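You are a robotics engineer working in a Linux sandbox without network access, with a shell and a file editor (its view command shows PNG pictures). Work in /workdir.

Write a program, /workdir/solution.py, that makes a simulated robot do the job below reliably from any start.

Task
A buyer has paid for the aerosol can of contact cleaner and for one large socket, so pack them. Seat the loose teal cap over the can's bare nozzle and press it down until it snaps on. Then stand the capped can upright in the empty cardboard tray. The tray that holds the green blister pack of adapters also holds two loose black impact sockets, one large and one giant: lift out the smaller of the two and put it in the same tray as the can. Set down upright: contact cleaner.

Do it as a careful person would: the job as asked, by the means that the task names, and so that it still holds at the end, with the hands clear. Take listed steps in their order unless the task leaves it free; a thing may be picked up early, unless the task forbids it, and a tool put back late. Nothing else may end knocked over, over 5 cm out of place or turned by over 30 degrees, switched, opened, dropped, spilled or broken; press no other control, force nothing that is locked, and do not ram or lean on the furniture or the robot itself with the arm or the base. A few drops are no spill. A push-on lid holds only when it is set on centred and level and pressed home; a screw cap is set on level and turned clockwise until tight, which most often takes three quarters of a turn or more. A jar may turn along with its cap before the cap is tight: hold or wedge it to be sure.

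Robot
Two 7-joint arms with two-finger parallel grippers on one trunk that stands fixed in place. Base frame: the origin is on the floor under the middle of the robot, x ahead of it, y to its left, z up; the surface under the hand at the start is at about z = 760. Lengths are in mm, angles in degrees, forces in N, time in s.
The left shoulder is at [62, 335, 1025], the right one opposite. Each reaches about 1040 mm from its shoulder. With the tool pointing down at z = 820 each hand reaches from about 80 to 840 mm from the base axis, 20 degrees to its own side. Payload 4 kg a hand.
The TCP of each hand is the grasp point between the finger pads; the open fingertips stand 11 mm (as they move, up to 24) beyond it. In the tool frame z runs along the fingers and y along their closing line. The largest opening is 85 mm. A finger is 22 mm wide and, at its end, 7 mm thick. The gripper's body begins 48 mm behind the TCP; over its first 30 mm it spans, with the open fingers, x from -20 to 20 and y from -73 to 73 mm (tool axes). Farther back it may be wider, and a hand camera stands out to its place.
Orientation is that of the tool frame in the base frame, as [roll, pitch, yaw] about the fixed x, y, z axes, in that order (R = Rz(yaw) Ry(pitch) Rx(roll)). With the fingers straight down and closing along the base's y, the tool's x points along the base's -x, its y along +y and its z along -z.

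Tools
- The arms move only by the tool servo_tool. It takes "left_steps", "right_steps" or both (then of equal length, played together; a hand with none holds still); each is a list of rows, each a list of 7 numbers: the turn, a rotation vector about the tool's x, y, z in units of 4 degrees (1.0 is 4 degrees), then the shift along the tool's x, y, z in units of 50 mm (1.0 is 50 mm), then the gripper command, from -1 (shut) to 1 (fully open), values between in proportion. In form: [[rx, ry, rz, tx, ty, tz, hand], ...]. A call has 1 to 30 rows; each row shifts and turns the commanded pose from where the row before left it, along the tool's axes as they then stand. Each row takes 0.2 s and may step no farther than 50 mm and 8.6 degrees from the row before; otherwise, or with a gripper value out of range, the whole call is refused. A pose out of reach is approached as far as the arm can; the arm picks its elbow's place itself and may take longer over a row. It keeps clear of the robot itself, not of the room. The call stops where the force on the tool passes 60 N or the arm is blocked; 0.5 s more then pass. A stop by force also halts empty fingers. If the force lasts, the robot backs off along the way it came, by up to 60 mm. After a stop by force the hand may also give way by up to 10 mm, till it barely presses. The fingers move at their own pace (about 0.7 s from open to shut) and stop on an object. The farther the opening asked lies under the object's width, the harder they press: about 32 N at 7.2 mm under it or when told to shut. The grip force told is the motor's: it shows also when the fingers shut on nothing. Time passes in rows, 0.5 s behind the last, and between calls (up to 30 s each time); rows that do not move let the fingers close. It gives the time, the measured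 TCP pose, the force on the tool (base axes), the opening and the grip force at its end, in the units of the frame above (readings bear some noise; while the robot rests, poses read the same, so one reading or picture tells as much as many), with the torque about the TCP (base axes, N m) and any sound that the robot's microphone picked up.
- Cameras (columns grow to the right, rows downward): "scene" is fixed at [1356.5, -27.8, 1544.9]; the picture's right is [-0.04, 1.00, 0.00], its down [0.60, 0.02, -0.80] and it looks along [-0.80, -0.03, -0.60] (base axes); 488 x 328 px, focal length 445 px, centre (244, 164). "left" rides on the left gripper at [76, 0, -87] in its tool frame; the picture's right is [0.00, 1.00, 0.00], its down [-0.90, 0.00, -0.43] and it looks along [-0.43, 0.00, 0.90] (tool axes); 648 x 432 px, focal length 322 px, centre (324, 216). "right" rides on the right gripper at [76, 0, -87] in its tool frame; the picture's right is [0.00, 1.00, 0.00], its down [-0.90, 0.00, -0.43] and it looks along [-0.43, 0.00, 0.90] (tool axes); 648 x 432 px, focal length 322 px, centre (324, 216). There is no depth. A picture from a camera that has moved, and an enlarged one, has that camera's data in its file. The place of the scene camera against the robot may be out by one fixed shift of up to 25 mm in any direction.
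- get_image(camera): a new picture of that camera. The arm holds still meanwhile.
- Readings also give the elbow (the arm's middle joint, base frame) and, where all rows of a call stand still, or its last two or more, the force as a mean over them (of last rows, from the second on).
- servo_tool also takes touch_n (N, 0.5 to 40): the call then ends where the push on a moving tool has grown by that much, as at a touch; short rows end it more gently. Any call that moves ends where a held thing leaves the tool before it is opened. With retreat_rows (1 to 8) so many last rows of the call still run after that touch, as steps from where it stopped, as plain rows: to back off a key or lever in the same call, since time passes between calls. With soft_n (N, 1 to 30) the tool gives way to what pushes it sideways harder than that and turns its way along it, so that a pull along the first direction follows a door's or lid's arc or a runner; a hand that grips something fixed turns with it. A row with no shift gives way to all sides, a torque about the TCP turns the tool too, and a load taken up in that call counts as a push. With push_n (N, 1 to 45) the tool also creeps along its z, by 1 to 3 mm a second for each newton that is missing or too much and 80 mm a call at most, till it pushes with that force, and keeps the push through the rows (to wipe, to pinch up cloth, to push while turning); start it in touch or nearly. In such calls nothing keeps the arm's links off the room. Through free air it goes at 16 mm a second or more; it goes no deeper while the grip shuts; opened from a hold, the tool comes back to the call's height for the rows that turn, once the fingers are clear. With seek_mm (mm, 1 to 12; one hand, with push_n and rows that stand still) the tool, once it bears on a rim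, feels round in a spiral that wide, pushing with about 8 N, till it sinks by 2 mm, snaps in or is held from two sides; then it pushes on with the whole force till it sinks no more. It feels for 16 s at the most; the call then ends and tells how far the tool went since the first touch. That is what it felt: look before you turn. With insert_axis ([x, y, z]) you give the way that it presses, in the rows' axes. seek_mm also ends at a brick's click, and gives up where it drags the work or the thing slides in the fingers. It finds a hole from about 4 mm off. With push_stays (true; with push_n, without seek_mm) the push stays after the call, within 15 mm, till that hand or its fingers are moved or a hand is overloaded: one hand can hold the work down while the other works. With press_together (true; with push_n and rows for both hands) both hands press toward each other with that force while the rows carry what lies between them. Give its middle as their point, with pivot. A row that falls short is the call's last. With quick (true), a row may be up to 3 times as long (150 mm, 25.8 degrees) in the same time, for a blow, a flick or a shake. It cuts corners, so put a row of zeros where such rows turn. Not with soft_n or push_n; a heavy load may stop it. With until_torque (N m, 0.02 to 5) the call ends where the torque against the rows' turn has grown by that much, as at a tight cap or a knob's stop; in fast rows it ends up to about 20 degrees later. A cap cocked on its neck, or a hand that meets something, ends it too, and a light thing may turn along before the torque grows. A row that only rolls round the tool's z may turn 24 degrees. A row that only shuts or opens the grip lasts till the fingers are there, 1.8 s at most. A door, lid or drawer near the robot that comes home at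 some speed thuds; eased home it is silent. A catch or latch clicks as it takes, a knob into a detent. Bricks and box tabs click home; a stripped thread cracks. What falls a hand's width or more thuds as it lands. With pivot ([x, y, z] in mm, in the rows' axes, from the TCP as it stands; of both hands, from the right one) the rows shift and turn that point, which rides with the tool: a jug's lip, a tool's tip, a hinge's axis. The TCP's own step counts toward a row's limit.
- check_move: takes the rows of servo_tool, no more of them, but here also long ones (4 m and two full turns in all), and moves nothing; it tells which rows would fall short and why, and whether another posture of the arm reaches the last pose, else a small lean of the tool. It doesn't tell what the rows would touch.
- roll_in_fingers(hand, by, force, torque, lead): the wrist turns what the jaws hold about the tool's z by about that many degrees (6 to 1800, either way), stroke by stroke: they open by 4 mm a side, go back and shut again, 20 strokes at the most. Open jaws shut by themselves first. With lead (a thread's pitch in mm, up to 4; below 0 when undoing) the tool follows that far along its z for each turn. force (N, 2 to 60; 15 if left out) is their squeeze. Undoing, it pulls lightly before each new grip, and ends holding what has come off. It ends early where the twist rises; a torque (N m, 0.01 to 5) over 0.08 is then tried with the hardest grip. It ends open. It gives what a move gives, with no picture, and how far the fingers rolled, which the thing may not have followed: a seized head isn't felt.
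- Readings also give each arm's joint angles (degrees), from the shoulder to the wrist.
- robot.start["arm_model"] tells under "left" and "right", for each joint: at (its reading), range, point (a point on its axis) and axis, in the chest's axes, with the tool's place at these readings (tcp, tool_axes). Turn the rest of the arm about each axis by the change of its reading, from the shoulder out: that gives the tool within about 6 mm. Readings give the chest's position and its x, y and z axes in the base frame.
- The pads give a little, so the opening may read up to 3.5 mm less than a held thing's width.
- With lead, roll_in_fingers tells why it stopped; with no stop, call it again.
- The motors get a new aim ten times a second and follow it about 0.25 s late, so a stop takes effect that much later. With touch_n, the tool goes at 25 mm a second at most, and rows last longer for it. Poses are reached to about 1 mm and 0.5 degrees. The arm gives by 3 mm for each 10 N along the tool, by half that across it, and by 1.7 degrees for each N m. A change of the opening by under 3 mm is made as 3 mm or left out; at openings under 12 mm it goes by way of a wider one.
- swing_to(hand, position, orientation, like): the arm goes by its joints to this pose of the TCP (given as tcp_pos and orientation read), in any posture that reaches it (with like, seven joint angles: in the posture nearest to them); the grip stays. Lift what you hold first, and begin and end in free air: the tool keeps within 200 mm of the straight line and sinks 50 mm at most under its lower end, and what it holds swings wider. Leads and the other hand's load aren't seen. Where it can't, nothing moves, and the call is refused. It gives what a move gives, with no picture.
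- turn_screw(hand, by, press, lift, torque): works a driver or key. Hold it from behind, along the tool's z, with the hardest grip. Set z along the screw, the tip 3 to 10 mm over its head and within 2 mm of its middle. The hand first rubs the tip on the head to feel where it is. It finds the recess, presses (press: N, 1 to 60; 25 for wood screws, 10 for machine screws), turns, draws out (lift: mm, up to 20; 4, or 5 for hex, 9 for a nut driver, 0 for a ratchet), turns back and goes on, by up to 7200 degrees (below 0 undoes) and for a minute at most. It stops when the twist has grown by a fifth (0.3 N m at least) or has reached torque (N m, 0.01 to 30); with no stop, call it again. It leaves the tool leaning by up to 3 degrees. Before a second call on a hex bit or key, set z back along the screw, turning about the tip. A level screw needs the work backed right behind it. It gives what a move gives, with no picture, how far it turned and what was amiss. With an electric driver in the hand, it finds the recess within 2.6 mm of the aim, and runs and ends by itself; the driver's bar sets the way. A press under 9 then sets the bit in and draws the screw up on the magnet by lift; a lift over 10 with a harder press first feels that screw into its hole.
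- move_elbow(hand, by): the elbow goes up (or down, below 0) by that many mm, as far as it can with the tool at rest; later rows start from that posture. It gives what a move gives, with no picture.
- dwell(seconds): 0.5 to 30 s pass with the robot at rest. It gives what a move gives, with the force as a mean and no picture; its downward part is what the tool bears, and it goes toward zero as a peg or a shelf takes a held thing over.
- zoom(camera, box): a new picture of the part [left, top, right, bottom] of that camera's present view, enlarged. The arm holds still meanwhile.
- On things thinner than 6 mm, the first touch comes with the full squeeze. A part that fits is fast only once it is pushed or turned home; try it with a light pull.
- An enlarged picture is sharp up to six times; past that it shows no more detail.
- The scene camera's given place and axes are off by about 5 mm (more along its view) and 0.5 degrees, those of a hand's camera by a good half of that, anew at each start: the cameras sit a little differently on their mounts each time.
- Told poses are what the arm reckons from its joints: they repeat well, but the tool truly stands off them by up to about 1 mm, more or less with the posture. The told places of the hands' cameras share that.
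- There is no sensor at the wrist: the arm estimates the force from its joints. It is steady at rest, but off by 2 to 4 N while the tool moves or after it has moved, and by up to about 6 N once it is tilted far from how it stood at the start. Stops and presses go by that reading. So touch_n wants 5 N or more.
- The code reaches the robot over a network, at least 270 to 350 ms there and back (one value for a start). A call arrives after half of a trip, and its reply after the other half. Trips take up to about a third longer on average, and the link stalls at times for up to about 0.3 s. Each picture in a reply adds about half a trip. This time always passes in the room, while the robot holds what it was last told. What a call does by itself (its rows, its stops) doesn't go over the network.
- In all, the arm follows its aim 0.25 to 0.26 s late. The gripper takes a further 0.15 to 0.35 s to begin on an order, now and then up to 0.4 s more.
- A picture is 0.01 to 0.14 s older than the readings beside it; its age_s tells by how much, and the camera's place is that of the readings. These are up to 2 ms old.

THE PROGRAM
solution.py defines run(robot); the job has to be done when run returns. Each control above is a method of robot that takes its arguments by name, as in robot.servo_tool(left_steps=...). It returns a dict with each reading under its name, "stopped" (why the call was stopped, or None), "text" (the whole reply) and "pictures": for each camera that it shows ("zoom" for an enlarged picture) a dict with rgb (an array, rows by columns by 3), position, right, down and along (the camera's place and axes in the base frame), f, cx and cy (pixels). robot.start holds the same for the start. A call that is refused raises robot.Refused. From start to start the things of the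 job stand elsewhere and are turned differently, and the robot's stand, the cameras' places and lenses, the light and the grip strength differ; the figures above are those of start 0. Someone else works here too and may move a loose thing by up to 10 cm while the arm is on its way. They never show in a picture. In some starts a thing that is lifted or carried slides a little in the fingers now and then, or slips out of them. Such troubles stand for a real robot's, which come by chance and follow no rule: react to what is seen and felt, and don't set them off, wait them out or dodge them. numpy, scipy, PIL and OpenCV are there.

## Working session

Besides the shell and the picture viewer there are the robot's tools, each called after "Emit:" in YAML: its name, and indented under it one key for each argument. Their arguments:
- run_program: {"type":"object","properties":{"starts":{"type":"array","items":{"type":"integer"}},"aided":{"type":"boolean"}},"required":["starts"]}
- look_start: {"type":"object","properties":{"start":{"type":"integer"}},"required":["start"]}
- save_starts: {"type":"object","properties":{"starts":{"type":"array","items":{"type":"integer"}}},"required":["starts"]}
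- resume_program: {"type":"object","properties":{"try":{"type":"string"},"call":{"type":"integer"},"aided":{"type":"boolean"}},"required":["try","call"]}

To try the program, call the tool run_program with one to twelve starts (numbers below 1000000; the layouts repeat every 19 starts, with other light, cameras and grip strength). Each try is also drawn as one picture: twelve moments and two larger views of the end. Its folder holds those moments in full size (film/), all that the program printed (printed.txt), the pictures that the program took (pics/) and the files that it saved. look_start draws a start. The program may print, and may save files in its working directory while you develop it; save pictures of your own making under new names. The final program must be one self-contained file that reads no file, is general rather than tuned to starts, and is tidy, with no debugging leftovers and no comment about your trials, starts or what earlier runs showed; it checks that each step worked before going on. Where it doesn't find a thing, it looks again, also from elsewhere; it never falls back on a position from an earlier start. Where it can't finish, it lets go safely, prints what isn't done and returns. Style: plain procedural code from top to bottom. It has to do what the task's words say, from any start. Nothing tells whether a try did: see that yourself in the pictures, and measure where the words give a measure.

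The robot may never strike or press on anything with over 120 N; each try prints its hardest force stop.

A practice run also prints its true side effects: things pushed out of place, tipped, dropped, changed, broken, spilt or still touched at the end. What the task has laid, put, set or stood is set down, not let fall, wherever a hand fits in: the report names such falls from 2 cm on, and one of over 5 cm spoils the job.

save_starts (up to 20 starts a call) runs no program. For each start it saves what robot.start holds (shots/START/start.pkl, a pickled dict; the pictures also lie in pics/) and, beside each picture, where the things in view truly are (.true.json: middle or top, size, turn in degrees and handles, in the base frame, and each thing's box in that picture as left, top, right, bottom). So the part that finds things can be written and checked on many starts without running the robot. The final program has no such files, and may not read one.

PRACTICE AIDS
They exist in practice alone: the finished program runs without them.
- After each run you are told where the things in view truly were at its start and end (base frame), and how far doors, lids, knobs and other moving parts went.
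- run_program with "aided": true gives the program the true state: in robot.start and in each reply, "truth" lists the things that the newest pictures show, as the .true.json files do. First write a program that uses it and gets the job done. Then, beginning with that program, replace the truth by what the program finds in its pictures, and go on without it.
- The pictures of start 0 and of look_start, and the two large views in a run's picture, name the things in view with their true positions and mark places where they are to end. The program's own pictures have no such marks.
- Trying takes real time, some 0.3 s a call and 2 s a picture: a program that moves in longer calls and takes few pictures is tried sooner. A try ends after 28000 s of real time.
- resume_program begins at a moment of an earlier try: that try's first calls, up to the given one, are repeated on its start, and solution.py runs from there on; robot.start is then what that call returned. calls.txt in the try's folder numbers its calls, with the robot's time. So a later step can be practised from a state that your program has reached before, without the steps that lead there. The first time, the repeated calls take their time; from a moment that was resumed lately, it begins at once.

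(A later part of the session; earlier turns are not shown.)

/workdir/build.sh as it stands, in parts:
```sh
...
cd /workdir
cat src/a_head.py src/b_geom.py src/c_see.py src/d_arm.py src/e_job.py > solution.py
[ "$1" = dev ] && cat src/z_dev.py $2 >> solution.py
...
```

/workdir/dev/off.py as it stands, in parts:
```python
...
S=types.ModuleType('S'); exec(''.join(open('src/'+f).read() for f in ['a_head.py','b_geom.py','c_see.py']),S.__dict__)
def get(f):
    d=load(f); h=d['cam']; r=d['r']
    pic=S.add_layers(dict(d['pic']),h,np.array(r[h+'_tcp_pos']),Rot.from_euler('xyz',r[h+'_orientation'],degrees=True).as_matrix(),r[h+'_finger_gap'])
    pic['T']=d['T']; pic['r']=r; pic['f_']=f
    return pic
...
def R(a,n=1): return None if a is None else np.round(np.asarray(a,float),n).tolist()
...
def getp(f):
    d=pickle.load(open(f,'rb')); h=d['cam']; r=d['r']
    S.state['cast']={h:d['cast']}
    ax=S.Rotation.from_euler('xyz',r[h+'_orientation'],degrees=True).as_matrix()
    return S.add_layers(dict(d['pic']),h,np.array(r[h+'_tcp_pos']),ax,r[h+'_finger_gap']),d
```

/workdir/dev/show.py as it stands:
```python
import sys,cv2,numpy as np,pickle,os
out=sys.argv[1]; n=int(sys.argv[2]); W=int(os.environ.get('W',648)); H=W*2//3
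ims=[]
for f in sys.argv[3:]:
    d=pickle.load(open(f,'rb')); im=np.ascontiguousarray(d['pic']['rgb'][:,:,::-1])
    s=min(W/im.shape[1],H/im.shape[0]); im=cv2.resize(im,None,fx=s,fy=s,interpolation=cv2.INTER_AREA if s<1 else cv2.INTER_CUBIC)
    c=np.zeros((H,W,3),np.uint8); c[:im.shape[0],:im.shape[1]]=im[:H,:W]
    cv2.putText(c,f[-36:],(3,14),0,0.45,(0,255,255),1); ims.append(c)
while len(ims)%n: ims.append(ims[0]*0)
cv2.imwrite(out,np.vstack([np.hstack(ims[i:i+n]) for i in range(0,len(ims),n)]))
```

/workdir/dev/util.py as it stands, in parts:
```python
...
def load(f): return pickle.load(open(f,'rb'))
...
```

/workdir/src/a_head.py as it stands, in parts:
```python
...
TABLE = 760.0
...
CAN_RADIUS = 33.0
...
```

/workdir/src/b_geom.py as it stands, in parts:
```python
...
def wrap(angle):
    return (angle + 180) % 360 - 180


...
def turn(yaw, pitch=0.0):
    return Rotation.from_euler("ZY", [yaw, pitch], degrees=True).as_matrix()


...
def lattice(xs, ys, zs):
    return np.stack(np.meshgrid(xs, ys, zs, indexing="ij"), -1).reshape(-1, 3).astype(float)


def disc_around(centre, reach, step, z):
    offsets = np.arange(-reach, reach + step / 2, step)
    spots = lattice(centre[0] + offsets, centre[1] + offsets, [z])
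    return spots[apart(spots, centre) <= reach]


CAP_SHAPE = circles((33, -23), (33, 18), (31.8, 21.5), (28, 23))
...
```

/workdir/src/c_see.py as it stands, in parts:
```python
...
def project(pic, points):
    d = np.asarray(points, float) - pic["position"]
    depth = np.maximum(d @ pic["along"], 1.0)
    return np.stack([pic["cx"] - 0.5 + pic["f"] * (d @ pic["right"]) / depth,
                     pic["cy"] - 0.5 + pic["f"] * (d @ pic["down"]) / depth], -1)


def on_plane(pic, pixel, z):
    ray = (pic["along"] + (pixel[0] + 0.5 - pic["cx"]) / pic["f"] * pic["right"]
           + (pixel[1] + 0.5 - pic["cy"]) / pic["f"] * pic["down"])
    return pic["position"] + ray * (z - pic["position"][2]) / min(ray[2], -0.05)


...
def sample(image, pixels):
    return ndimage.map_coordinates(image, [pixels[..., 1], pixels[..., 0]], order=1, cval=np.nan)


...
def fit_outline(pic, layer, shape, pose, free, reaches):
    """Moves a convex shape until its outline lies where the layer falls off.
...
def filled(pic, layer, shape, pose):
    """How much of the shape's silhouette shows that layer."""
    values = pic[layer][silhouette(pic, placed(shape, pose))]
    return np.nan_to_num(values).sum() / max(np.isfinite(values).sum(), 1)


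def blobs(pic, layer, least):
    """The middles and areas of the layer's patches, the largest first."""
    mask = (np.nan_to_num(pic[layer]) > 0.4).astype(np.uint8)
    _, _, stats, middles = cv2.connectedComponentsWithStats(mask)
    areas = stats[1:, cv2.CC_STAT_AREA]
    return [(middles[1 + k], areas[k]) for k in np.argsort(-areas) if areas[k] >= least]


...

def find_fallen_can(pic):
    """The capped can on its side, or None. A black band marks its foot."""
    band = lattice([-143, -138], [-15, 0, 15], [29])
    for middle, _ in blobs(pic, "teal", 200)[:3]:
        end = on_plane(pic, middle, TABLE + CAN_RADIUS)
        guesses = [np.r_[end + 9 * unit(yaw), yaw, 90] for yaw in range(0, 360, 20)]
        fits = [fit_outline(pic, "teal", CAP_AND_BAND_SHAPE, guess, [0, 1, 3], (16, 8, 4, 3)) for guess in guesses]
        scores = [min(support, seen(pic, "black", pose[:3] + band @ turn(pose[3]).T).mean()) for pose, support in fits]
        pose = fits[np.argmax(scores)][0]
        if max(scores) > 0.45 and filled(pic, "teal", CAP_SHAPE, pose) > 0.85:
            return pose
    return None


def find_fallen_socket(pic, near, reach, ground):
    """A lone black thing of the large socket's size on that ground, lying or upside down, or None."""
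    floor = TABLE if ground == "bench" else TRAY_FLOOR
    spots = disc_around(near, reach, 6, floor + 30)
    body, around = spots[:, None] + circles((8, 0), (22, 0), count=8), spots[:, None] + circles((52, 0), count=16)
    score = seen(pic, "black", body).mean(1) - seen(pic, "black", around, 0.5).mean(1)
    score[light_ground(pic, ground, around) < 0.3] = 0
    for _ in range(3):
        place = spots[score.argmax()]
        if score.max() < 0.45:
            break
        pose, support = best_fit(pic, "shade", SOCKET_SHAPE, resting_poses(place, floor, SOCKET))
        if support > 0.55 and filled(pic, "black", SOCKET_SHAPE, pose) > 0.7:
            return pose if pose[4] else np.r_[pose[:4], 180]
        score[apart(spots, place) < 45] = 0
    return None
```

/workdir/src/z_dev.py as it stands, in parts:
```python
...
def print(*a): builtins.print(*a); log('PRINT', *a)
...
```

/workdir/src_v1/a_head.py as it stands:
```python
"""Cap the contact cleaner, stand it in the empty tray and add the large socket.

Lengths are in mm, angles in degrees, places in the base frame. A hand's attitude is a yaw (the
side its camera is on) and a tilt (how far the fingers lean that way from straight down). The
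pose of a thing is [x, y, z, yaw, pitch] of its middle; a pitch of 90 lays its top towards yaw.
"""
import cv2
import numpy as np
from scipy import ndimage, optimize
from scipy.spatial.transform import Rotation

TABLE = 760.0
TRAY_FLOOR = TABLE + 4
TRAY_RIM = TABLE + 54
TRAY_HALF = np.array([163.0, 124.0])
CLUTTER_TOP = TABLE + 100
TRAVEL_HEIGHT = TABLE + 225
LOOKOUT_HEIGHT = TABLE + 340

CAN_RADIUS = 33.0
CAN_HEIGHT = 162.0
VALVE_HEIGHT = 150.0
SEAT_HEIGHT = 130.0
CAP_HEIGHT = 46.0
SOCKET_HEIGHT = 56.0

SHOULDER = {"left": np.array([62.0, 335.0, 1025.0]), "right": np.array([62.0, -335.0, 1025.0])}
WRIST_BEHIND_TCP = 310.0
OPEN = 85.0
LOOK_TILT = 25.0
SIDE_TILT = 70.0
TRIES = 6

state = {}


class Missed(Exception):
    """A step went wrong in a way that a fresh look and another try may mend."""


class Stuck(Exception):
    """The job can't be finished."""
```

Emit:
run_program:
  starts: [39,40,41,42,43,44]
  aided: true

```text
start 39: the program ran to its end; ended at 1033 s after 568 calls; force stops 0; side effects: lubricant can tipped; picture: runs/025_start39/film.png
truly, at the start (base frame, mm): contact cleaner can middle [457.0, -213.0, 841.0], turned -17.0 degrees; sold tray top [750.0, -310.0, 764.0], turned -90.0 degrees; large impact socket middle [587.0, 275.0, 792.0], turned -52.0 degrees; impact socket middle [430.0, 36.0, 794.0], turned -34.0 degrees; sliding t-bar middle [554.0, 184.0, 838.0], turned 175.0 degrees; impact socket middle [520.0, 55.0, 796.0], turned -4.0 degrees; sliding head middle [567.0, 183.0, 838.0], slid to 0.0 (shut -171.0, open 197.0); socket middle [418.0, 111.0, 794.0], turned -21.0 degrees; socket middle [487.0, 130.0, 796.0], turned -86.0 degrees; lid middle [460.0, -300.0, 783.0], turned -90.0 degrees; impact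 socket middle [547.0, 116.0, 795.0], turned -17.0 degrees; drive adapter middle [637.0, 151.0, 827.0], turned -6.0 degrees; impact socket middle [613.0, 24.0, 794.0], turned -57.0 degrees; heavy socket tray middle [551.0, 68.0, 790.0], turned -90.0 degrees; impact socket middle [598.0, 136.0, 790.0], turned -59.0 degrees; impact socket middle [637.0, 86.0, 794.0], turned -26.0 degrees
truly, at the end (base frame, mm): contact cleaner can middle [737.0, -232.0, 797.0], turned -80.0 degrees; sold tray top [750.0, -303.0, 764.0], turned -90.0 degrees; lid middle [808.0, -219.0, 797.0], turned -80.0 degrees; sold tray middle [750.0, -303.0, 787.0], turned -90.0 degrees; socket middle [824.0, -112.0, 780.0], turned 3.0 degrees; deep socket middle [879.0, -127.0, 791.0], turned 7.0 degrees; sliding head middle [567.0, 183.0, 838.0], slid to 0.0 (shut -171.0, open 197.0); sliding t-bar middle [554.0, 184.0, 838.0], turned 175.0 degrees; drive adapter middle [637.0, 151.0, 827.0], turned -6.0 degrees; impact socket middle [699.0, 13.0, 794.0], turned -71.0 degrees; deep impact socket middle [814.0, -22.0, 775.0], turned -91.0 degrees; deep socket middle [853.0, -34.0, 774.0], turned -88.0 degrees; impact socket middle [637.0, 86.0, 794.0], turned -26.0 degrees; impact socket middle [547.0, 116.0, 795.0], turned -17.0 degrees; drive adapter middle [676.0, 163.0, 810.0], turned -77.0 degrees; impact socket middle [598.0, 136.0, 790.0], turned -59.0 degrees
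truly, parts that move: sliding head slides from -171 (shut) to 197 (open) mm: 0 at the start, 0 to 0 on the way, 0 at the end
Trying again: the held thing slipped out
Trying again: the held thing slipped out
Trying again: the fingers came down on something
Trying again: the fingers came down on something
Trying again: the fingers came down on something
Trying again: the fingers came down on something
Trying again: the fingers came down on something
Trying again: the fingers came down on something
Trying again: the fingers came down on something
Trying again: the fingers came down on something
Trying again: the fingers came down on something
Trying again: the fingers came down on something
Trying again: the fingers came down on something
Trying again: the fingers came down on something
Trying again: the fingers came down on something
Trying again: the fingers came down on something
Trying again: the fingers came down on something
Trying again: the fingers came down on something
Trying again: the fingers came down on something
Trying again: the fingers came down on something
Trying again: the fingers came down on something
Trying again: the fingers came down on something
Trying again: the fingers came down on something
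Trying again: the fingers came down on something
Trying again: the fingers came down on something
Trying again: the fingers came down on something
Stopped: it didn't work in 26 tries. Not done: stand the can in the tray; put the socket in the tray; check the tray.

start 40: the program ran to its end; ended at 262 s after 149 calls; force stops 0; side effects: lubricant can tipped; flat sold was pushed out of place; flat sold was dropped, not set down; picture: runs/025_start40/film.png
truly, at the start (base frame, mm): contact cleaner can middle [499.0, -78.0, 841.0], turned 40.0 degrees; sold tray top [800.0, -260.0, 764.0], turned -90.0 degrees; large impact socket middle [637.0, 325.0, 792.0], turned -52.0 degrees; socket middle [468.0, 161.0, 794.0], turned -21.0 degrees; impact socket middle [480.0, 86.0, 794.0], turned -34.0 degrees; socket middle [537.0, 180.0, 796.0], turned -86.0 degrees; impact socket middle [570.0, 105.0, 796.0], turned -4.0 degrees; sliding t-bar middle [604.0, 234.0, 838.0], turned 175.0 degrees; sliding head middle [617.0, 233.0, 838.0], slid to 0.0 (shut -171.0, open 197.0); impact socket middle [597.0, 166.0, 795.0], turned -17.0 degrees; heavy socket tray middle [601.0, 118.0, 790.0], turned -90.0 degrees; drive adapter middle [687.0, 201.0, 827.0], turned -6.0 degrees; impact socket middle [648.0, 186.0, 790.0], turned -59.0 degrees; impact socket middle [663.0, 74.0, 794.0], turned -57.0 degrees; impact socket middle [687.0, 136.0, 794.0], turned -26.0 degrees; extension bar middle [644.0, 222.0, 774.0], turned 178.0 degrees
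truly, at the end (base frame, mm): contact cleaner can middle [544.0, -267.0, 793.0], turned -2.0 degrees; large impact socket middle [637.0, 325.0, 792.0], turned -52.0 degrees; sliding head middle [617.0, 233.0, 838.0], slid to 0.0 (shut -171.0, open 197.0); sliding t-bar middle [604.0, 234.0, 838.0], turned 175.0 degrees; drive adapter middle [687.0, 201.0, 827.0], turned -6.0 degrees; impact socket middle [570.0, 105.0, 796.0], turned -4.0 degrees; impact socket middle [597.0, 166.0, 795.0], turned -17.0 degrees; impact socket middle [663.0, 74.0, 794.0], turned -57.0 degrees; socket middle [537.0, 180.0, 796.0], turned -86.0 degrees; impact socket middle [687.0, 136.0, 794.0], turned -26.0 degrees; lid middle [542.0, -339.0, 793.0], turned 178.0 degrees; impact socket middle [648.0, 186.0, 790.0], turned -59.0 degrees; impact socket middle [480.0, 86.0, 794.0], turned -34.0 degrees; heavy socket tray middle [601.0, 118.0, 790.0], turned -90.0 degrees; socket middle [468.0, 161.0, 794.0], turned -21.0 degrees; drive adapter middle [726.0, 213.0, 810.0], turned -77.0 degrees
truly, parts that move: sliding head slides from -171 (shut) to 197 (open) mm: 0 at the start, 0 to 0 on the way, 0 at the end
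Trying again: the can slid in the fingers
Trying again: the held thing slipped out
Trying again: the thing isn't where it was seen
Trying again: the thing isn't where it was seen
Trying again: the capped can isn't to be seen
Trying again: the capped can isn't to be seen
Stopped: the capped can isn't to be seen. Not done: stand the can in the tray; put the socket in the tray; check the tray.

start 41: the program ran to its end; ended at 170 s after 99 calls; force stops 0; side effects: none; picture: runs/025_start41/film.png
truly, at the start (base frame, mm): contact cleaner can middle [465.0, -119.0, 841.0], turned -89.0 degrees; sold tray top [750.0, -260.0, 764.0], turned -90.0 degrees; large impact socket middle [587.0, 325.0, 792.0], turned -52.0 degrees; impact socket middle [430.0, 86.0, 794.0], turned -34.0 degrees; impact socket middle [520.0, 105.0, 796.0], turned -4.0 degrees; socket middle [418.0, 161.0, 794.0], turned -21.0 degrees; socket middle [487.0, 180.0, 796.0], turned -86.0 degrees; sliding t-bar middle [554.0, 234.0, 838.0], turned 175.0 degrees; sliding head middle [567.0, 233.0, 838.0], slid to 0.0 (shut -171.0, open 197.0); impact socket middle [547.0, 166.0, 795.0], turned -17.0 degrees; impact socket middle [613.0, 74.0, 794.0], turned -57.0 degrees; heavy socket tray middle [551.0, 118.0, 790.0], turned -90.0 degrees; drive adapter middle [637.0, 201.0, 827.0], turned -6.0 degrees; impact socket middle [598.0, 186.0, 790.0], turned -59.0 degrees; impact socket middle [637.0, 136.0, 794.0], turned -26.0 degrees; lid middle [460.0, -250.0, 783.0], turned -90.0 degrees
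truly, at the end (base frame, mm): contact cleaner can middle [790.0, -259.0, 844.0], turned -165.0 degrees; sold tray top [750.0, -260.0, 764.0], turned -90.0 degrees; large impact socket middle [587.0, 325.0, 792.0], turned -52.0 degrees; lid middle [790.0, -259.0, 916.0], turned -170.0 degrees; sold tray middle [750.0, -260.0, 787.0], turned -90.0 degrees; drive adapter middle [637.0, 201.0, 827.0], turned -6.0 degrees; sliding head middle [567.0, 233.0, 838.0], slid to 0.0 (shut -171.0, open 197.0); sliding t-bar middle [554.0, 234.0, 838.0], turned 175.0 degrees; impact socket middle [613.0, 74.0, 794.0], turned -57.0 degrees; impact socket middle [637.0, 136.0, 794.0], turned -26.0 degrees; impact socket middle [520.0, 105.0, 796.0], turned -4.0 degrees; impact socket middle [547.0, 166.0, 795.0], turned -17.0 degrees; impact socket middle [598.0, 186.0, 790.0], turned -59.0 degrees; deep socket middle [879.0, -77.0, 791.0], turned 7.0 degrees; drive adapter middle [676.0, 213.0, 810.0], turned -77.0 degrees; impact socket middle [699.0, 63.0, 794.0], turned -71.0 degrees
truly, parts that move: sliding head slides from -171 (shut) to 197 (open) mm: 0 at the start, 0 to 0 on the way, 0 at the end
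Trying again: the can slid in the fingers
Done: the capped can and the large socket stand in the tray.

start 42: the program ran to its end; ended at 246 s after 139 calls; force stops 0; side effects: lubricant can tipped; lubricant can was dropped, not set down; picture: runs/025_start42/film.png
truly, at the start (base frame, mm): contact cleaner can middle [524.0, -252.0, 841.0], turned -136.0 degrees; sold tray top [850.0, -360.0, 764.0], turned -90.0 degrees; large impact socket middle [687.0, 225.0, 792.0], turned -52.0 degrees; socket middle [518.0, 61.0, 794.0], turned -21.0 degrees; impact socket middle [530.0, -14.0, 794.0], turned -34.0 degrees; socket middle [587.0, 80.0, 796.0], turned -86.0 degrees; sliding t-bar middle [654.0, 134.0, 838.0], turned 175.0 degrees; impact socket middle [620.0, 5.0, 796.0], turned -4.0 degrees; sliding head middle [667.0, 133.0, 838.0], slid to 0.0 (shut -171.0, open 197.0); impact socket middle [647.0, 66.0, 795.0], turned -17.0 degrees; heavy socket tray middle [651.0, 19.0, 790.0], turned -90.0 degrees; lid middle [560.0, -350.0, 783.0], turned -90.0 degrees; drive adapter middle [737.0, 101.0, 827.0], turned -6.0 degrees; impact socket middle [698.0, 86.0, 790.0], turned -59.0 degrees; impact socket middle [713.0, -26.0, 794.0], turned -57.0 degrees; giant impact socket middle [611.0, 264.0, 806.0], turned -122.0 degrees
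truly, at the end (base frame, mm): contact cleaner can middle [803.0, -281.0, 797.0], turned 96.0 degrees; sold tray top [855.0, -362.0, 764.0], turned -91.0 degrees; large impact socket middle [687.0, 225.0, 792.0], turned -52.0 degrees; sliding t-bar middle [654.0, 134.0, 838.0], turned 175.0 degrees; sliding head middle [667.0, 133.0, 838.0], slid to 0.0 (shut -171.0, open 197.0); drive adapter middle [737.0, 101.0, 827.0], turned -6.0 degrees; socket middle [587.0, 80.0, 796.0], turned -86.0 degrees; impact socket middle [647.0, 66.0, 795.0], turned -17.0 degrees; socket middle [518.0, 61.0, 794.0], turned -21.0 degrees; impact socket middle [620.0, 5.0, 796.0], turned -4.0 degrees; impact socket middle [698.0, 86.0, 790.0], turned -59.0 degrees; impact socket middle [530.0, -14.0, 794.0], turned -34.0 degrees; giant impact socket middle [611.0, 264.0, 806.0], turned -122.0 degrees; impact socket middle [737.0, 36.0, 794.0], turned -26.0 degrees; heavy socket tray middle [651.0, 19.0, 790.0], turned -90.0 degrees; drive adapter middle [776.0, 113.0, 810.0], turned -77.0 degrees
truly, parts that move: sliding head slides from -171 (shut) to 197 (open) mm: 0 at the start, 0 to 0 on the way, 0 at the end
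Trying again: the can slid in the fingers
Trying again: the held thing slipped out
Trying again: the thing isn't where it was seen
Trying again: the capped can isn't to be seen
Trying again: the thing isn't where it was seen
Trying again: the capped can isn't to be seen
Stopped: the capped can isn't to be seen. Not done: stand the can in the tray; put the socket in the tray; check the tray.

start 43: the program ran to its end; ended at 175 s after 102 calls; force stops 0; side effects: none; picture: runs/025_start43/film.png
truly, at the start (base frame, mm): contact cleaner can middle [569.0, -147.0, 841.0], turned -19.0 degrees; sold tray top [800.0, -310.0, 764.0], turned -90.0 degrees; large impact socket middle [637.0, 275.0, 792.0], turned -52.0 degrees; socket middle [468.0, 111.0, 794.0], turned -21.0 degrees; impact socket middle [480.0, 36.0, 794.0], turned -34.0 degrees; socket middle [537.0, 130.0, 796.0], turned -86.0 degrees; sliding t-bar middle [604.0, 184.0, 838.0], turned 175.0 degrees; impact socket middle [570.0, 55.0, 796.0], turned -4.0 degrees; sliding head middle [617.0, 183.0, 838.0], slid to 0.0 (shut -171.0, open 197.0); impact socket middle [597.0, 116.0, 795.0], turned -17.0 degrees; heavy socket tray middle [601.0, 69.0, 790.0], turned -90.0 degrees; drive adapter middle [687.0, 151.0, 827.0], turned -6.0 degrees; impact socket middle [648.0, 136.0, 790.0], turned -59.0 degrees; impact socket middle [663.0, 24.0, 794.0], turned -57.0 degrees; lid middle [510.0, -300.0, 783.0], turned -90.0 degrees; impact socket middle [687.0, 86.0, 794.0], turned -26.0 degrees
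truly, at the end (base frame, mm): contact cleaner can middle [854.0, -311.0, 844.0], turned -83.0 degrees; sold tray top [800.0, -310.0, 764.0], turned -90.0 degrees; lid middle [854.0, -311.0, 916.0], turned -139.0 degrees; sold tray middle [800.0, -310.0, 787.0], turned -90.0 degrees; sliding head middle [617.0, 183.0, 838.0], slid to 0.0 (shut -171.0, open 197.0); sliding t-bar middle [604.0, 184.0, 838.0], turned 175.0 degrees; drive adapter middle [687.0, 151.0, 827.0], turned -6.0 degrees; impact socket middle [597.0, 116.0, 795.0], turned -17.0 degrees; impact socket middle [570.0, 55.0, 796.0], turned -4.0 degrees; socket middle [537.0, 130.0, 796.0], turned -86.0 degrees; impact socket middle [648.0, 136.0, 790.0], turned -59.0 degrees; deep socket middle [929.0, -127.0, 791.0], turned 7.0 degrees; impact socket middle [687.0, 86.0, 794.0], turned -26.0 degrees; socket middle [874.0, -112.0, 780.0], turned 3.0 degrees; impact socket middle [663.0, 24.0, 794.0], turned -57.0 degrees; drive adapter middle [726.0, 163.0, 810.0], turned -77.0 degrees
truly, parts that move: sliding head slides from -171 (shut) to 197 (open) mm: 0 at the start, 0 to 0 on the way, 0 at the end
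Trying again: the can slid in the fingers
Done: the capped can and the large socket stand in the tray.

start 44: the program ran to its end; ended at 186 s after 112 calls; force stops 0; side effects: lubricant can tipped; lubricant can was dropped, not set down; picture: runs/025_start44/film.png
truly, at the start (base frame, mm): contact cleaner can middle [653.0, -411.0, 841.0], turned 176.0 degrees; sold tray top [877.0, -383.0, 764.0], turned -87.0 degrees; large impact socket middle [637.0, 225.0, 792.0], turned -52.0 degrees; impact socket middle [480.0, -14.0, 794.0], turned -34.0 degrees; socket middle [468.0, 61.0, 794.0], turned -21.0 degrees; socket middle [537.0, 80.0, 796.0], turned -86.0 degrees; impact socket middle [570.0, 5.0, 796.0], turned -4.0 degrees; impact socket middle [597.0, 66.0, 795.0], turned -17.0 degrees; sliding t-bar middle [604.0, 134.0, 838.0], turned 175.0 degrees; sliding head middle [617.0, 133.0, 838.0], slid to 0.0 (shut -171.0, open 197.0); heavy socket tray middle [601.0, 19.0, 790.0], turned -90.0 degrees; lid middle [510.0, -350.0, 783.0], turned -90.0 degrees; impact socket middle [663.0, -26.0, 794.0], turned -57.0 degrees; impact socket middle [648.0, 86.0, 790.0], turned -59.0 degrees; drive adapter middle [687.0, 101.0, 827.0], turned -6.0 degrees; impact socket middle [687.0, 36.0, 794.0], turned -26.0 degrees
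truly, at the end (base frame, mm): contact cleaner can middle [843.0, -397.0, 797.0], turned 91.0 degrees; sold tray top [878.0, -383.0, 764.0], turned -87.0 degrees; large impact socket middle [637.0, 225.0, 792.0], turned -52.0 degrees; sliding head middle [617.0, 133.0, 838.0], slid to 0.0 (shut -171.0, open 197.0); sliding t-bar middle [604.0, 134.0, 838.0], turned 175.0 degrees; drive adapter middle [687.0, 101.0, 827.0], turned -6.0 degrees; impact socket middle [597.0, 66.0, 795.0], turned -17.0 degrees; socket middle [537.0, 80.0, 796.0], turned -86.0 degrees; impact socket middle [648.0, 86.0, 790.0], turned -59.0 degrees; impact socket middle [570.0, 5.0, 796.0], turned -4.0 degrees; drive adapter middle [726.0, 113.0, 810.0], turned -77.0 degrees; impact socket middle [687.0, 36.0, 794.0], turned -26.0 degrees; extension bar middle [644.0, 122.0, 774.0], turned 178.0 degrees; socket middle [468.0, 61.0, 794.0], turned -21.0 degrees; giant impact socket middle [561.0, 264.0, 806.0], turned -122.0 degrees; impact socket middle [729.0, 74.0, 789.0], turned -77.0 degrees
truly, parts that move: sliding head slides from -171 (shut) to 197 (open) mm: 0 at the start, 0 to 0 on the way, 0 at the end
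Trying again: the held thing slipped out
Trying again: the thing isn't where it was seen
Trying again: the thing isn't where it was seen
Trying again: the capped can isn't to be seen
Trying again: the capped can isn't to be seen
Stopped: the capped can isn't to be seen. Not done: stand the can in the tray; put the socket in the tray; check the tray.
```

```bash
cd /workdir && cat > dev/f.sh <<'EOF'
#!/bin/bash
sed -e 's/  */ /g' -e 's/J \[[^]]*\] el [0-9]*//' -e 's/\.[0-9]\b//g' -e 's/,//g' -e 's/: the force on the tool changed by as much as was asked; the/TOUCH/' -e 's/the force on the tool changed by as much as was asked; the/TOUCH/' -e 's/; the commanded pose is now the//' -e 's/ 0s$//' | grep -v "side_yaw\|find_cap \|truth lid" | cut -c1-${1:-120}
EOF
chmod +x dev/f.sh; for s in 39 40 42 44; do echo == $s; grep -B3 -A9 FORCED runs/025_start$s/log.txt | dev/f.sh | head -42; done
```

```text
== 39
 find_close_cap ['pic22' 'arr' [620 -259 981 36 0]] -> [621 -256 982 36 -1] 0.1s
FORCED slide 2
 t95 r [661 -273 920] [28 69] F [-2 0 -2] gap 51 0  thud
 truth can [ 734. -248. 797.] tilt 90 yaw -79
 find_close_cap ['pic24' 'arr' [663 -271 982 28 0]] -> None 0.1s
PRINT Trying again: the held thing slipped out
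 t98 r [661 -273 920] [28 69] F [-2 0 -2] gap 85 0  
 t100 r [603 -304 944] [28 69] F [-0 0 -2] gap 85 0  
 t102 r [603 -303 985] [28 69] F [-2 0 -0] gap 85 0  
 t103 r [603 -304 1059] [28 69] F [-1 0 -2] gap 85 0  
== 40
 find_close_cap ['pic17' 'arr' [498 -78 981 70 0]] -> [498 -79 985 70 -1] 0.1s
FORCED slide 4
 t87 r [578 -124 918] [55 69] F [-1 1 -1] gap 66 29  
 truth can [ 580. -120. 850.] tilt 1 yaw 31
 find_close_cap ['pic19' 'arr' [581 -120 981 55 0]] -> [577 -126 927 55 -15] 0.0s
 t90 r [562 -115 919] [55 69] F [-2 -0 -1] gap 66 28  
 truth can [ 564. -112. 850.] tilt 1 yaw 31
 t91 r [562 -115 919] [55 69] F [-2 -0 -1] gap 66 29  
 t93 r [562 -114 909] [55 69] F [0 0 -1] gap 66 28  TOUCH 
--
 find_close_cap ['pic25' 'arr' [563 -112 981 59 0]] -> [561 -115 980 59 -1] 0.1s
FORCED slide 2
 t136 r [601 -135 925] [51 69] F [-3 1 -2] gap 52 0  
 truth can [ 678. -117. 793.] tilt 90 yaw 98
 truth tray [ 806. -274. 764.] tilt None yaw -87
 find_close_cap ['pic27' 'arr' [603 -132 987 51 0]] -> None 0.0s
PRINT Trying again: the held thing slipped out
 t138 r [601 -135 925] [51 69] F [-3 1 -2] gap 85 0  
 t141 r [561 -186 949] [51 69] F [-1 1 -0] gap 85 0  
 t142 r [561 -186 985] [51 69] F [-2 0 -0] gap 85 0  
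== 42
 find_close_cap ['pic29' 'arr' [721 -293 981 25 0]] -> [726 -290 977 25 -1] 0.1s
FORCED slide 2
 t135 r [761 -309 919] [19 70] F [1 -0 -1] gap 51 0  pop thud
 truth can [ 803. -281. 797.] tilt 90 yaw 96
 truth tray [ 855. -362. 764.] tilt None yaw -91
 find_close_cap ['pic31' 'arr' [764 -308 982 19 0]] -> None 0.1s
PRINT Trying again: the held thing slipped out
 t138 r [761 -309 919] [19 70] F [1 -0 -1] gap 85 0  
 t141 r [698 -330 943] [19 70] F [-0 0 -1] gap 85 0  
 t142 r [699 -330 985] [18 70] F [0 -1 -1] gap 85 0  
== 44
 find_close_cap ['pic21' 'arr' [743 -399 982 14 0]] -> [744 -398 983 14 -1] 0.0s
FORCED slide 2
 t91 r [784 -394 919] [10 69] F [0 -1 -2] gap 52 0  thud
 truth can [ 843. -397. 797.] tilt 90 yaw 91
 find_close_cap ['pic23' 'arr' [787 -393 982 10 0]] -> None 0.1s
PRINT Trying again: the held thing slipped out
 t94 r [784 -394 919] [10 69] F [0 -1 -2] gap 85 0  
 t96 r [720 -406 943] [10 69] F [0 -0 -1] gap 85 0  
 t97 r [720 -406 984] [10 69] F [1 -0 -0] gap 85 0  
 t99 r [720 -406 1060] [10 69] F [0 -1 -0] gap 85 0  
```

```bash
cd /workdir && grep -h "find_fallen_can" runs/025_start40/log.txt | dev/f.sh | tr '\n' ';' | cut -c1-900; echo; grep -h "find_fallen_can" runs/025_start42/log.txt | dev/f.sh | tr '\n' ';'| cut -c1-700; echo; grep -h "find_fallen_can" runs/025_start44/log.txt | dev/f.sh | tr '\n' ';'| cut -c1-700; echo; grep -A8 "roomiest_yaw \['right', 'can'" runs/025_start39/log.txt | head -8 | dev/f.sh; grep "truth can" runs/025_start40/log.txt | tail -8 | dev/f.sh
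```

```text
 find_fallen_can ['pic28'] -> None 0.5s; find_fallen_can ['pic29'] -> None 0.4s; find_fallen_can ['pic30'] -> [744 -106 793 276 90] 0.5s; find_fallen_can ['pic31'] -> [731 -109 793 184 90] 0.3s; find_fallen_can ['pic33'] -> [750 -108 793 366 90] 0.5s; find_fallen_can ['pic35'] -> [541 -341 793 267 90] 0.4s; find_fallen_can ['pic36'] -> None 0.6s; find_fallen_can ['pic37'] -> [541 -341 793 267 90] 0.5s; find_fallen_can ['pic38'] -> None 1.2s; find_fallen_can ['pic39'] -> [541 -342 793 267 90] 0.4s; find_fallen_can ['pic40'] -> None 0.5s; find_fallen_can ['pic41'] -> None 0.5s; find_fallen_can ['pic42'] -> None 0.7s; find_fallen_can ['pic43'] -> None 0.0s; find_fallen_can ['pic44'] -> None 0.4s; find_fallen_can ['pic45'] -> [551 -331 793 1 90] 0.2s; find_fallen_can ['pic46'] -> None 0.5s; find_fallen_can ['pic47'] -> [541 -342 793 267 90] 0.6s; find_fallen_can ['pic48'] -> None 0.5s; find_

 find_fallen_can ['pic32'] -> None 0.0s; find_fallen_can ['pic33'] -> None 1.3s; find_fallen_can ['pic34'] -> [922 -288 793 269 90] 0.6s; find_fallen_can ['pic35'] -> None 1.2s; find_fallen_can ['pic36'] -> None 0.0s; find_fallen_can ['pic37'] -> None 0.8s; find_fallen_can ['pic38'] -> None 1.1s; find_fallen_can ['pic39'] -> None 0.8s; find_fallen_can ['pic40'] -> None 1.2s; find_fallen_can ['pic41'] -> None 1.2s; find_fallen_can ['pic42'] -> None 0.8s; find_fallen_can ['pic43'] -> None 0.8s; find_fallen_can ['pic44'] -> None 0.0s; find_fallen_can ['pic45'] -> None 1.5s; find_fallen_can ['pic46'] -> [922 -288 793 269 90] 0.3s; find_fallen_can ['pic47'] -> None 1.3s; find_fallen_can ['pic48']

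 find_fallen_can ['pic24'] -> None 0.0s; find_fallen_can ['pic25'] -> None 0.5s; find_fallen_can ['pic26'] -> [918 -397 793 2 90] 0.7s; find_fallen_can ['pic27'] -> None 0.8s; find_fallen_can ['pic28'] -> None 0.0s; find_fallen_can ['pic29'] -> None 0.5s; find_fallen_can ['pic30'] -> [918 -397 793 1 90] 0.9s; find_fallen_can ['pic31'] -> None 1.1s; find_fallen_can ['pic32'] -> None 0.0s; find_fallen_can ['pic33'] -> None 0.3s; find_fallen_can ['pic34'] -> [918 -397 793 2 90] 0.8s; find_fallen_can ['pic35'] -> None 0.5s; find_fallen_can ['pic36'] -> None 1.3s; find_fallen_can ['pic37'] -> None 0.5s; find_fallen_can ['pic38'] -> None 0.0s; find_fallen_can ['pic39'] -> None 0.4s; find_fallen_ca

 roomiest_yaw ['right' 'can' 'pic30' [804 -232 793 11 90] [736 -246 800] 20 None] -> 11 0.0s
 t131 r [736 -246 984] [11 19] F [0 0 -0] gap 85 0  
 t133 r [736 -245 870] [11 19] F [-0 0 -1] gap 85 0  
 t137 r [735 -246 799] [11 19] F [-1 0 -0] gap 85 0  
 t139 r [735 -246 799] [11 19] F [-1 0 0] gap 65 31  
 t140 r [736 -245 872] [11 20] F [-1 1 -0] gap 52 0  the held thing left the tool 
 truth can [ 737. -237. 797.] tilt 90 yaw -80
 truth can [ 677. -114. 793.] tilt 90 yaw 95
 truth can [ 676. -114. 860.] tilt 90 yaw 95
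 truth can [ 678. -114. 866.] tilt 90 yaw 95
 truth can [ 522. -266. 864.] tilt 90 yaw 0
 truth can [ 522. -268. 823.] tilt 90 yaw 0
 truth can [ 522. -267. 793.] tilt 90 yaw 0
 truth can [ 547. -267. 793.] tilt 90 yaw -2
 truth can [ 544. -267. 793.] tilt 90 yaw -2
```

```bash
cd /workdir && W=430 python dev/show.py /tmp/a.png 3 runs/025_start40/p028_right.pkl runs/025_start40/p036_right.pkl runs/025_start42/p035_right.pkl runs/025_start44/p027_right.pkl runs/025_start44/p026_right.pkl runs/025_start39/p030_right.pkl; grep  "TOUCH\|force on the tool" runs/025_start39/log.txt | sed -n '4,9p' | dev/f.sh;  grep "truth can\|truth tray" runs/025_start39/log.txt | tail -5 | dev/f.sh
```

```text
 t233 r [741 -234 826] [8 25] F [-1 -0 -0] gap 85 0  TOUCH 
 t263 r [741 -232 827] [8 25] F [-2 -0 -0] gap 85 0  TOUCH 
 t309 r [739 -233 827] [8 24] F [-0 2 1] gap 85 0  TOUCH 
 t345 r [740 -232 827] [8 25] F [0 0 0] gap 85 0  TOUCH 
 t379 r [740 -233 828] [8 25] F [-0 0 0] gap 85 0  TOUCH 
 t426 r [741 -233 826] [8 25] F [0 0 0] gap 85 0  TOUCH 
 truth can [ 576. -246. 909.] tilt 0 yaw -42
 truth can [ 620. -259. 909.] tilt 0 yaw -50
 truth can [ 734. -248. 797.] tilt 90 yaw -79
 truth can [ 737. -237. 797.] tilt 90 yaw -80
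 truth tray [ 750. -306. 764.] tilt None yaw -90
```

View /tmp/a.png

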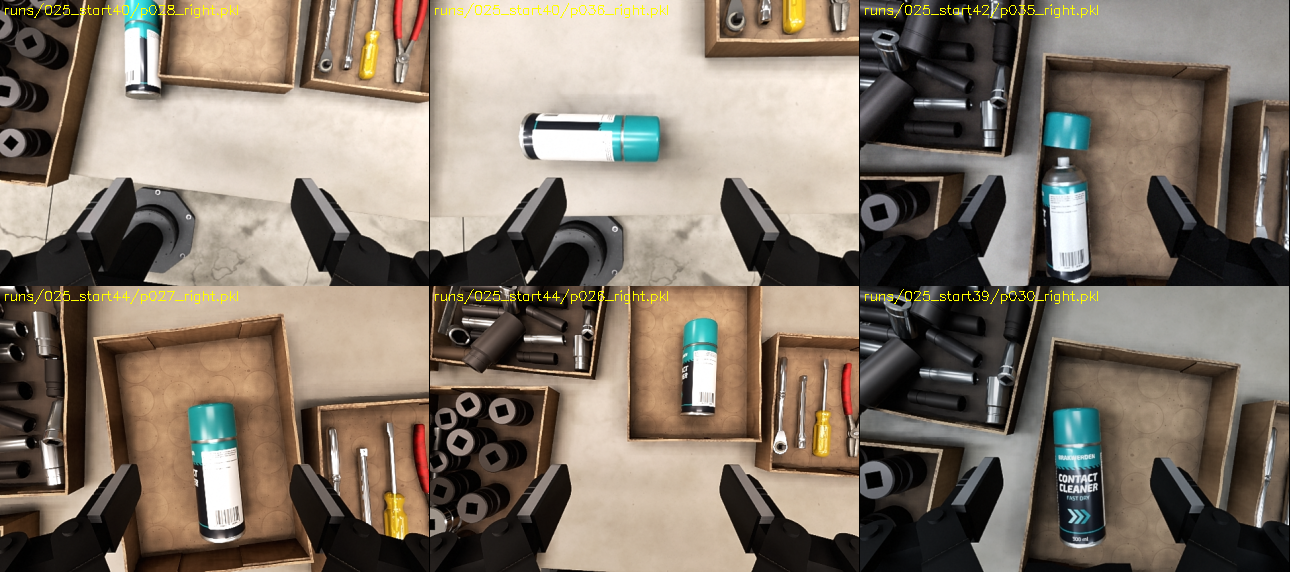

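```bash
cd /workdir && cat > dev/t10.py <<'EOF'
import sys,re,time; sys.path.insert(0,'dev')
from off import *
fs=[]
for d in ['024_start25','024_start35','024_start36','024_start37','025_start39','025_start40','025_start44']:
    seen=set()
    for f in sorted(glob.glob('runs/'+d+'/p*.pkl')):
        D=pickle.load(open(f,'rb')); T=D['T']
        if T['can'].get('tilt',0)<80 or T['can']['c'][2]>800 or T['can']['c'][2]<780 or D['r'][D['cam']+'_finger_gap']<80 or D['pic']['position'][2]<1030: continue
        key=tuple(np.round(D['pic']['position']/30))+tuple(np.round(T['can']['c']/20))
        if key in seen: continue
        seen.add(key); fs.append(f)
ok=0;n=0
for f in fs:
    pic,D=getp(f); lid,can=D['T']['lid']['c'],D['T']['can']['c']
    yaw=np.degrees(np.arctan2(*(lid-can)[1::-1])); foot=can-(lid-can)
    px=S.project(pic,np.array([lid+(lid-can)*.3,foot])); vis=(px>5).all() and (px<[640,425]).all() and np.isfinite(S.sample(pic['teal'],px)).all()
    t=time.process_time(); p=S.find_fallen_can(pic); t=time.process_time()-t
    e=None if p is None else np.r_[S.turn(yaw).T[:2]@(p[:3]-lid),S.wrap(p[3]-yaw)]
    good=e is not None and np.abs(e).max()<10
    n+=vis; ok+=good and vis
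    if (vis and not good) or (e is not None and not good) or len(sys.argv)>1: print(f[5:],vis,R(e),'%.1fs'%t)
print(ok,n,len(fs))
EOF
python dev/t10.py
```

```text
024_start25/p022_right.pkl True None 1.2s
024_start25/p023_left.pkl True [-8.7, 1.6, 62.8] 0.4s
024_start37/p020_right.pkl True [-11.5, 11.0, 89.6] 0.5s
024_start37/p025_right.pkl True None 1.0s
025_start39/p023_left.pkl True None 0.5s
025_start39/p064_right.pkl True None 1.8s
025_start40/p026_left.pkl True None 0.3s
025_start40/p028_right.pkl True None 0.6s
025_start40/p030_right.pkl False [-4.3, 2.0, -91.0] 0.4s
025_start40/p031_right.pkl True [-17.6, 0.3, 177.7] 0.5s
025_start40/p036_right.pkl True None 1.2s
025_start40/p040_left.pkl True None 0.6s
025_start40/p041_right.pkl True None 0.3s
025_start40/p045_right.pkl True [-8.1, 9.0, 92.9] 0.3s
025_start44/p022_left.pkl True None 0.3s
025_start44/p027_right.pkl True None 0.6s
025_start44/p036_right.pkl True None 0.6s
18 34 42
```

```bash
cd /workdir && cat > /tmp/ed.py <<'EOF'
import sys
sys.path.insert(0,'dev'); from sub import *
C='c_see.py'
cut(C,'def find_fallen_can(','def find_fallen_socket','''def find_fallen_can(pic):
    """The capped can on its side, or None. A teal band follows the cap and a black one marks the foot."""
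    across = CAN_RADIUS * np.array([[0, -0.6, 0.8], [0, 0, 1], [0, 0.6, 0.8]])
    cap, band, foot, beyond = (np.vstack([across + [x, 0, 0] for x in xs])
                               for xs in ([-18, 0, 18], [-37], [-145, -139], [34, -168]))
    flanks = lattice([-142], [-44, 44], [10])

    def best_pose(spots, yaws):
        def share(layer, points):
            return np.array([seen(pic, layer, spots[:, None] + points @ turn(yaw).T).mean(1) for yaw in yaws])

        score = (share("teal", cap) + share("teal", band) / 2 - share("teal", beyond)
                 + share("black", foot) - share("black", beyond) - share("black", flanks) / 2)
        ways, places = np.nonzero(score > score.max() - 0.02)
        return np.r_[spots[places].mean(0), yaws[ways[len(ways) // 2]], 90], score.max()

    for middle, _ in blobs(pic, "teal", 200)[:3]:
        spots = disc_around(on_plane(pic, middle, TABLE + CAN_RADIUS), 28, 4, TABLE + CAN_RADIUS)
        pose, _ = best_pose(spots, np.arange(0, 360, 4))
        pose, support = fit_outline(pic, "teal", CAP_SHAPE, pose, [0, 1], (10, 6, 3))
        pose, score = best_pose(pose[None, :3], pose[3] + np.arange(-12, 13))
        if score > 1.6 and support > 0.5 and filled(pic, "teal", CAP_SHAPE, pose) > 0.85:
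            return pose
    return None


''')
EOF
python /tmp/ed.py; python dev/t10.py
```

```text
024_start25/p022_right.pkl True None 0.3s
024_start25/p023_left.pkl True [-8.0, 4.0, 44.9] 0.1s
025_start39/p023_left.pkl True None 0.1s
025_start40/p028_right.pkl True None 0.1s
025_start40/p040_left.pkl True None 0.1s
025_start40/p045_right.pkl True None 0.1s
025_start44/p022_left.pkl True [-5.6, 0.2, -24.8] 0.1s
025_start44/p036_right.pkl True None 0.2s
26 34 42
```

```bash
cd /workdir && W=330 python dev/show.py /tmp/a.png 4 runs/024_start25/p022_right.pkl runs/024_start25/p023_left.pkl runs/025_start39/p023_left.pkl runs/025_start40/p040_left.pkl runs/025_start40/p045_right.pkl runs/025_start44/p022_left.pkl runs/025_start44/p036_right.pkl runs/025_start40/p026_left.pkl
```

```text
(no output)
```

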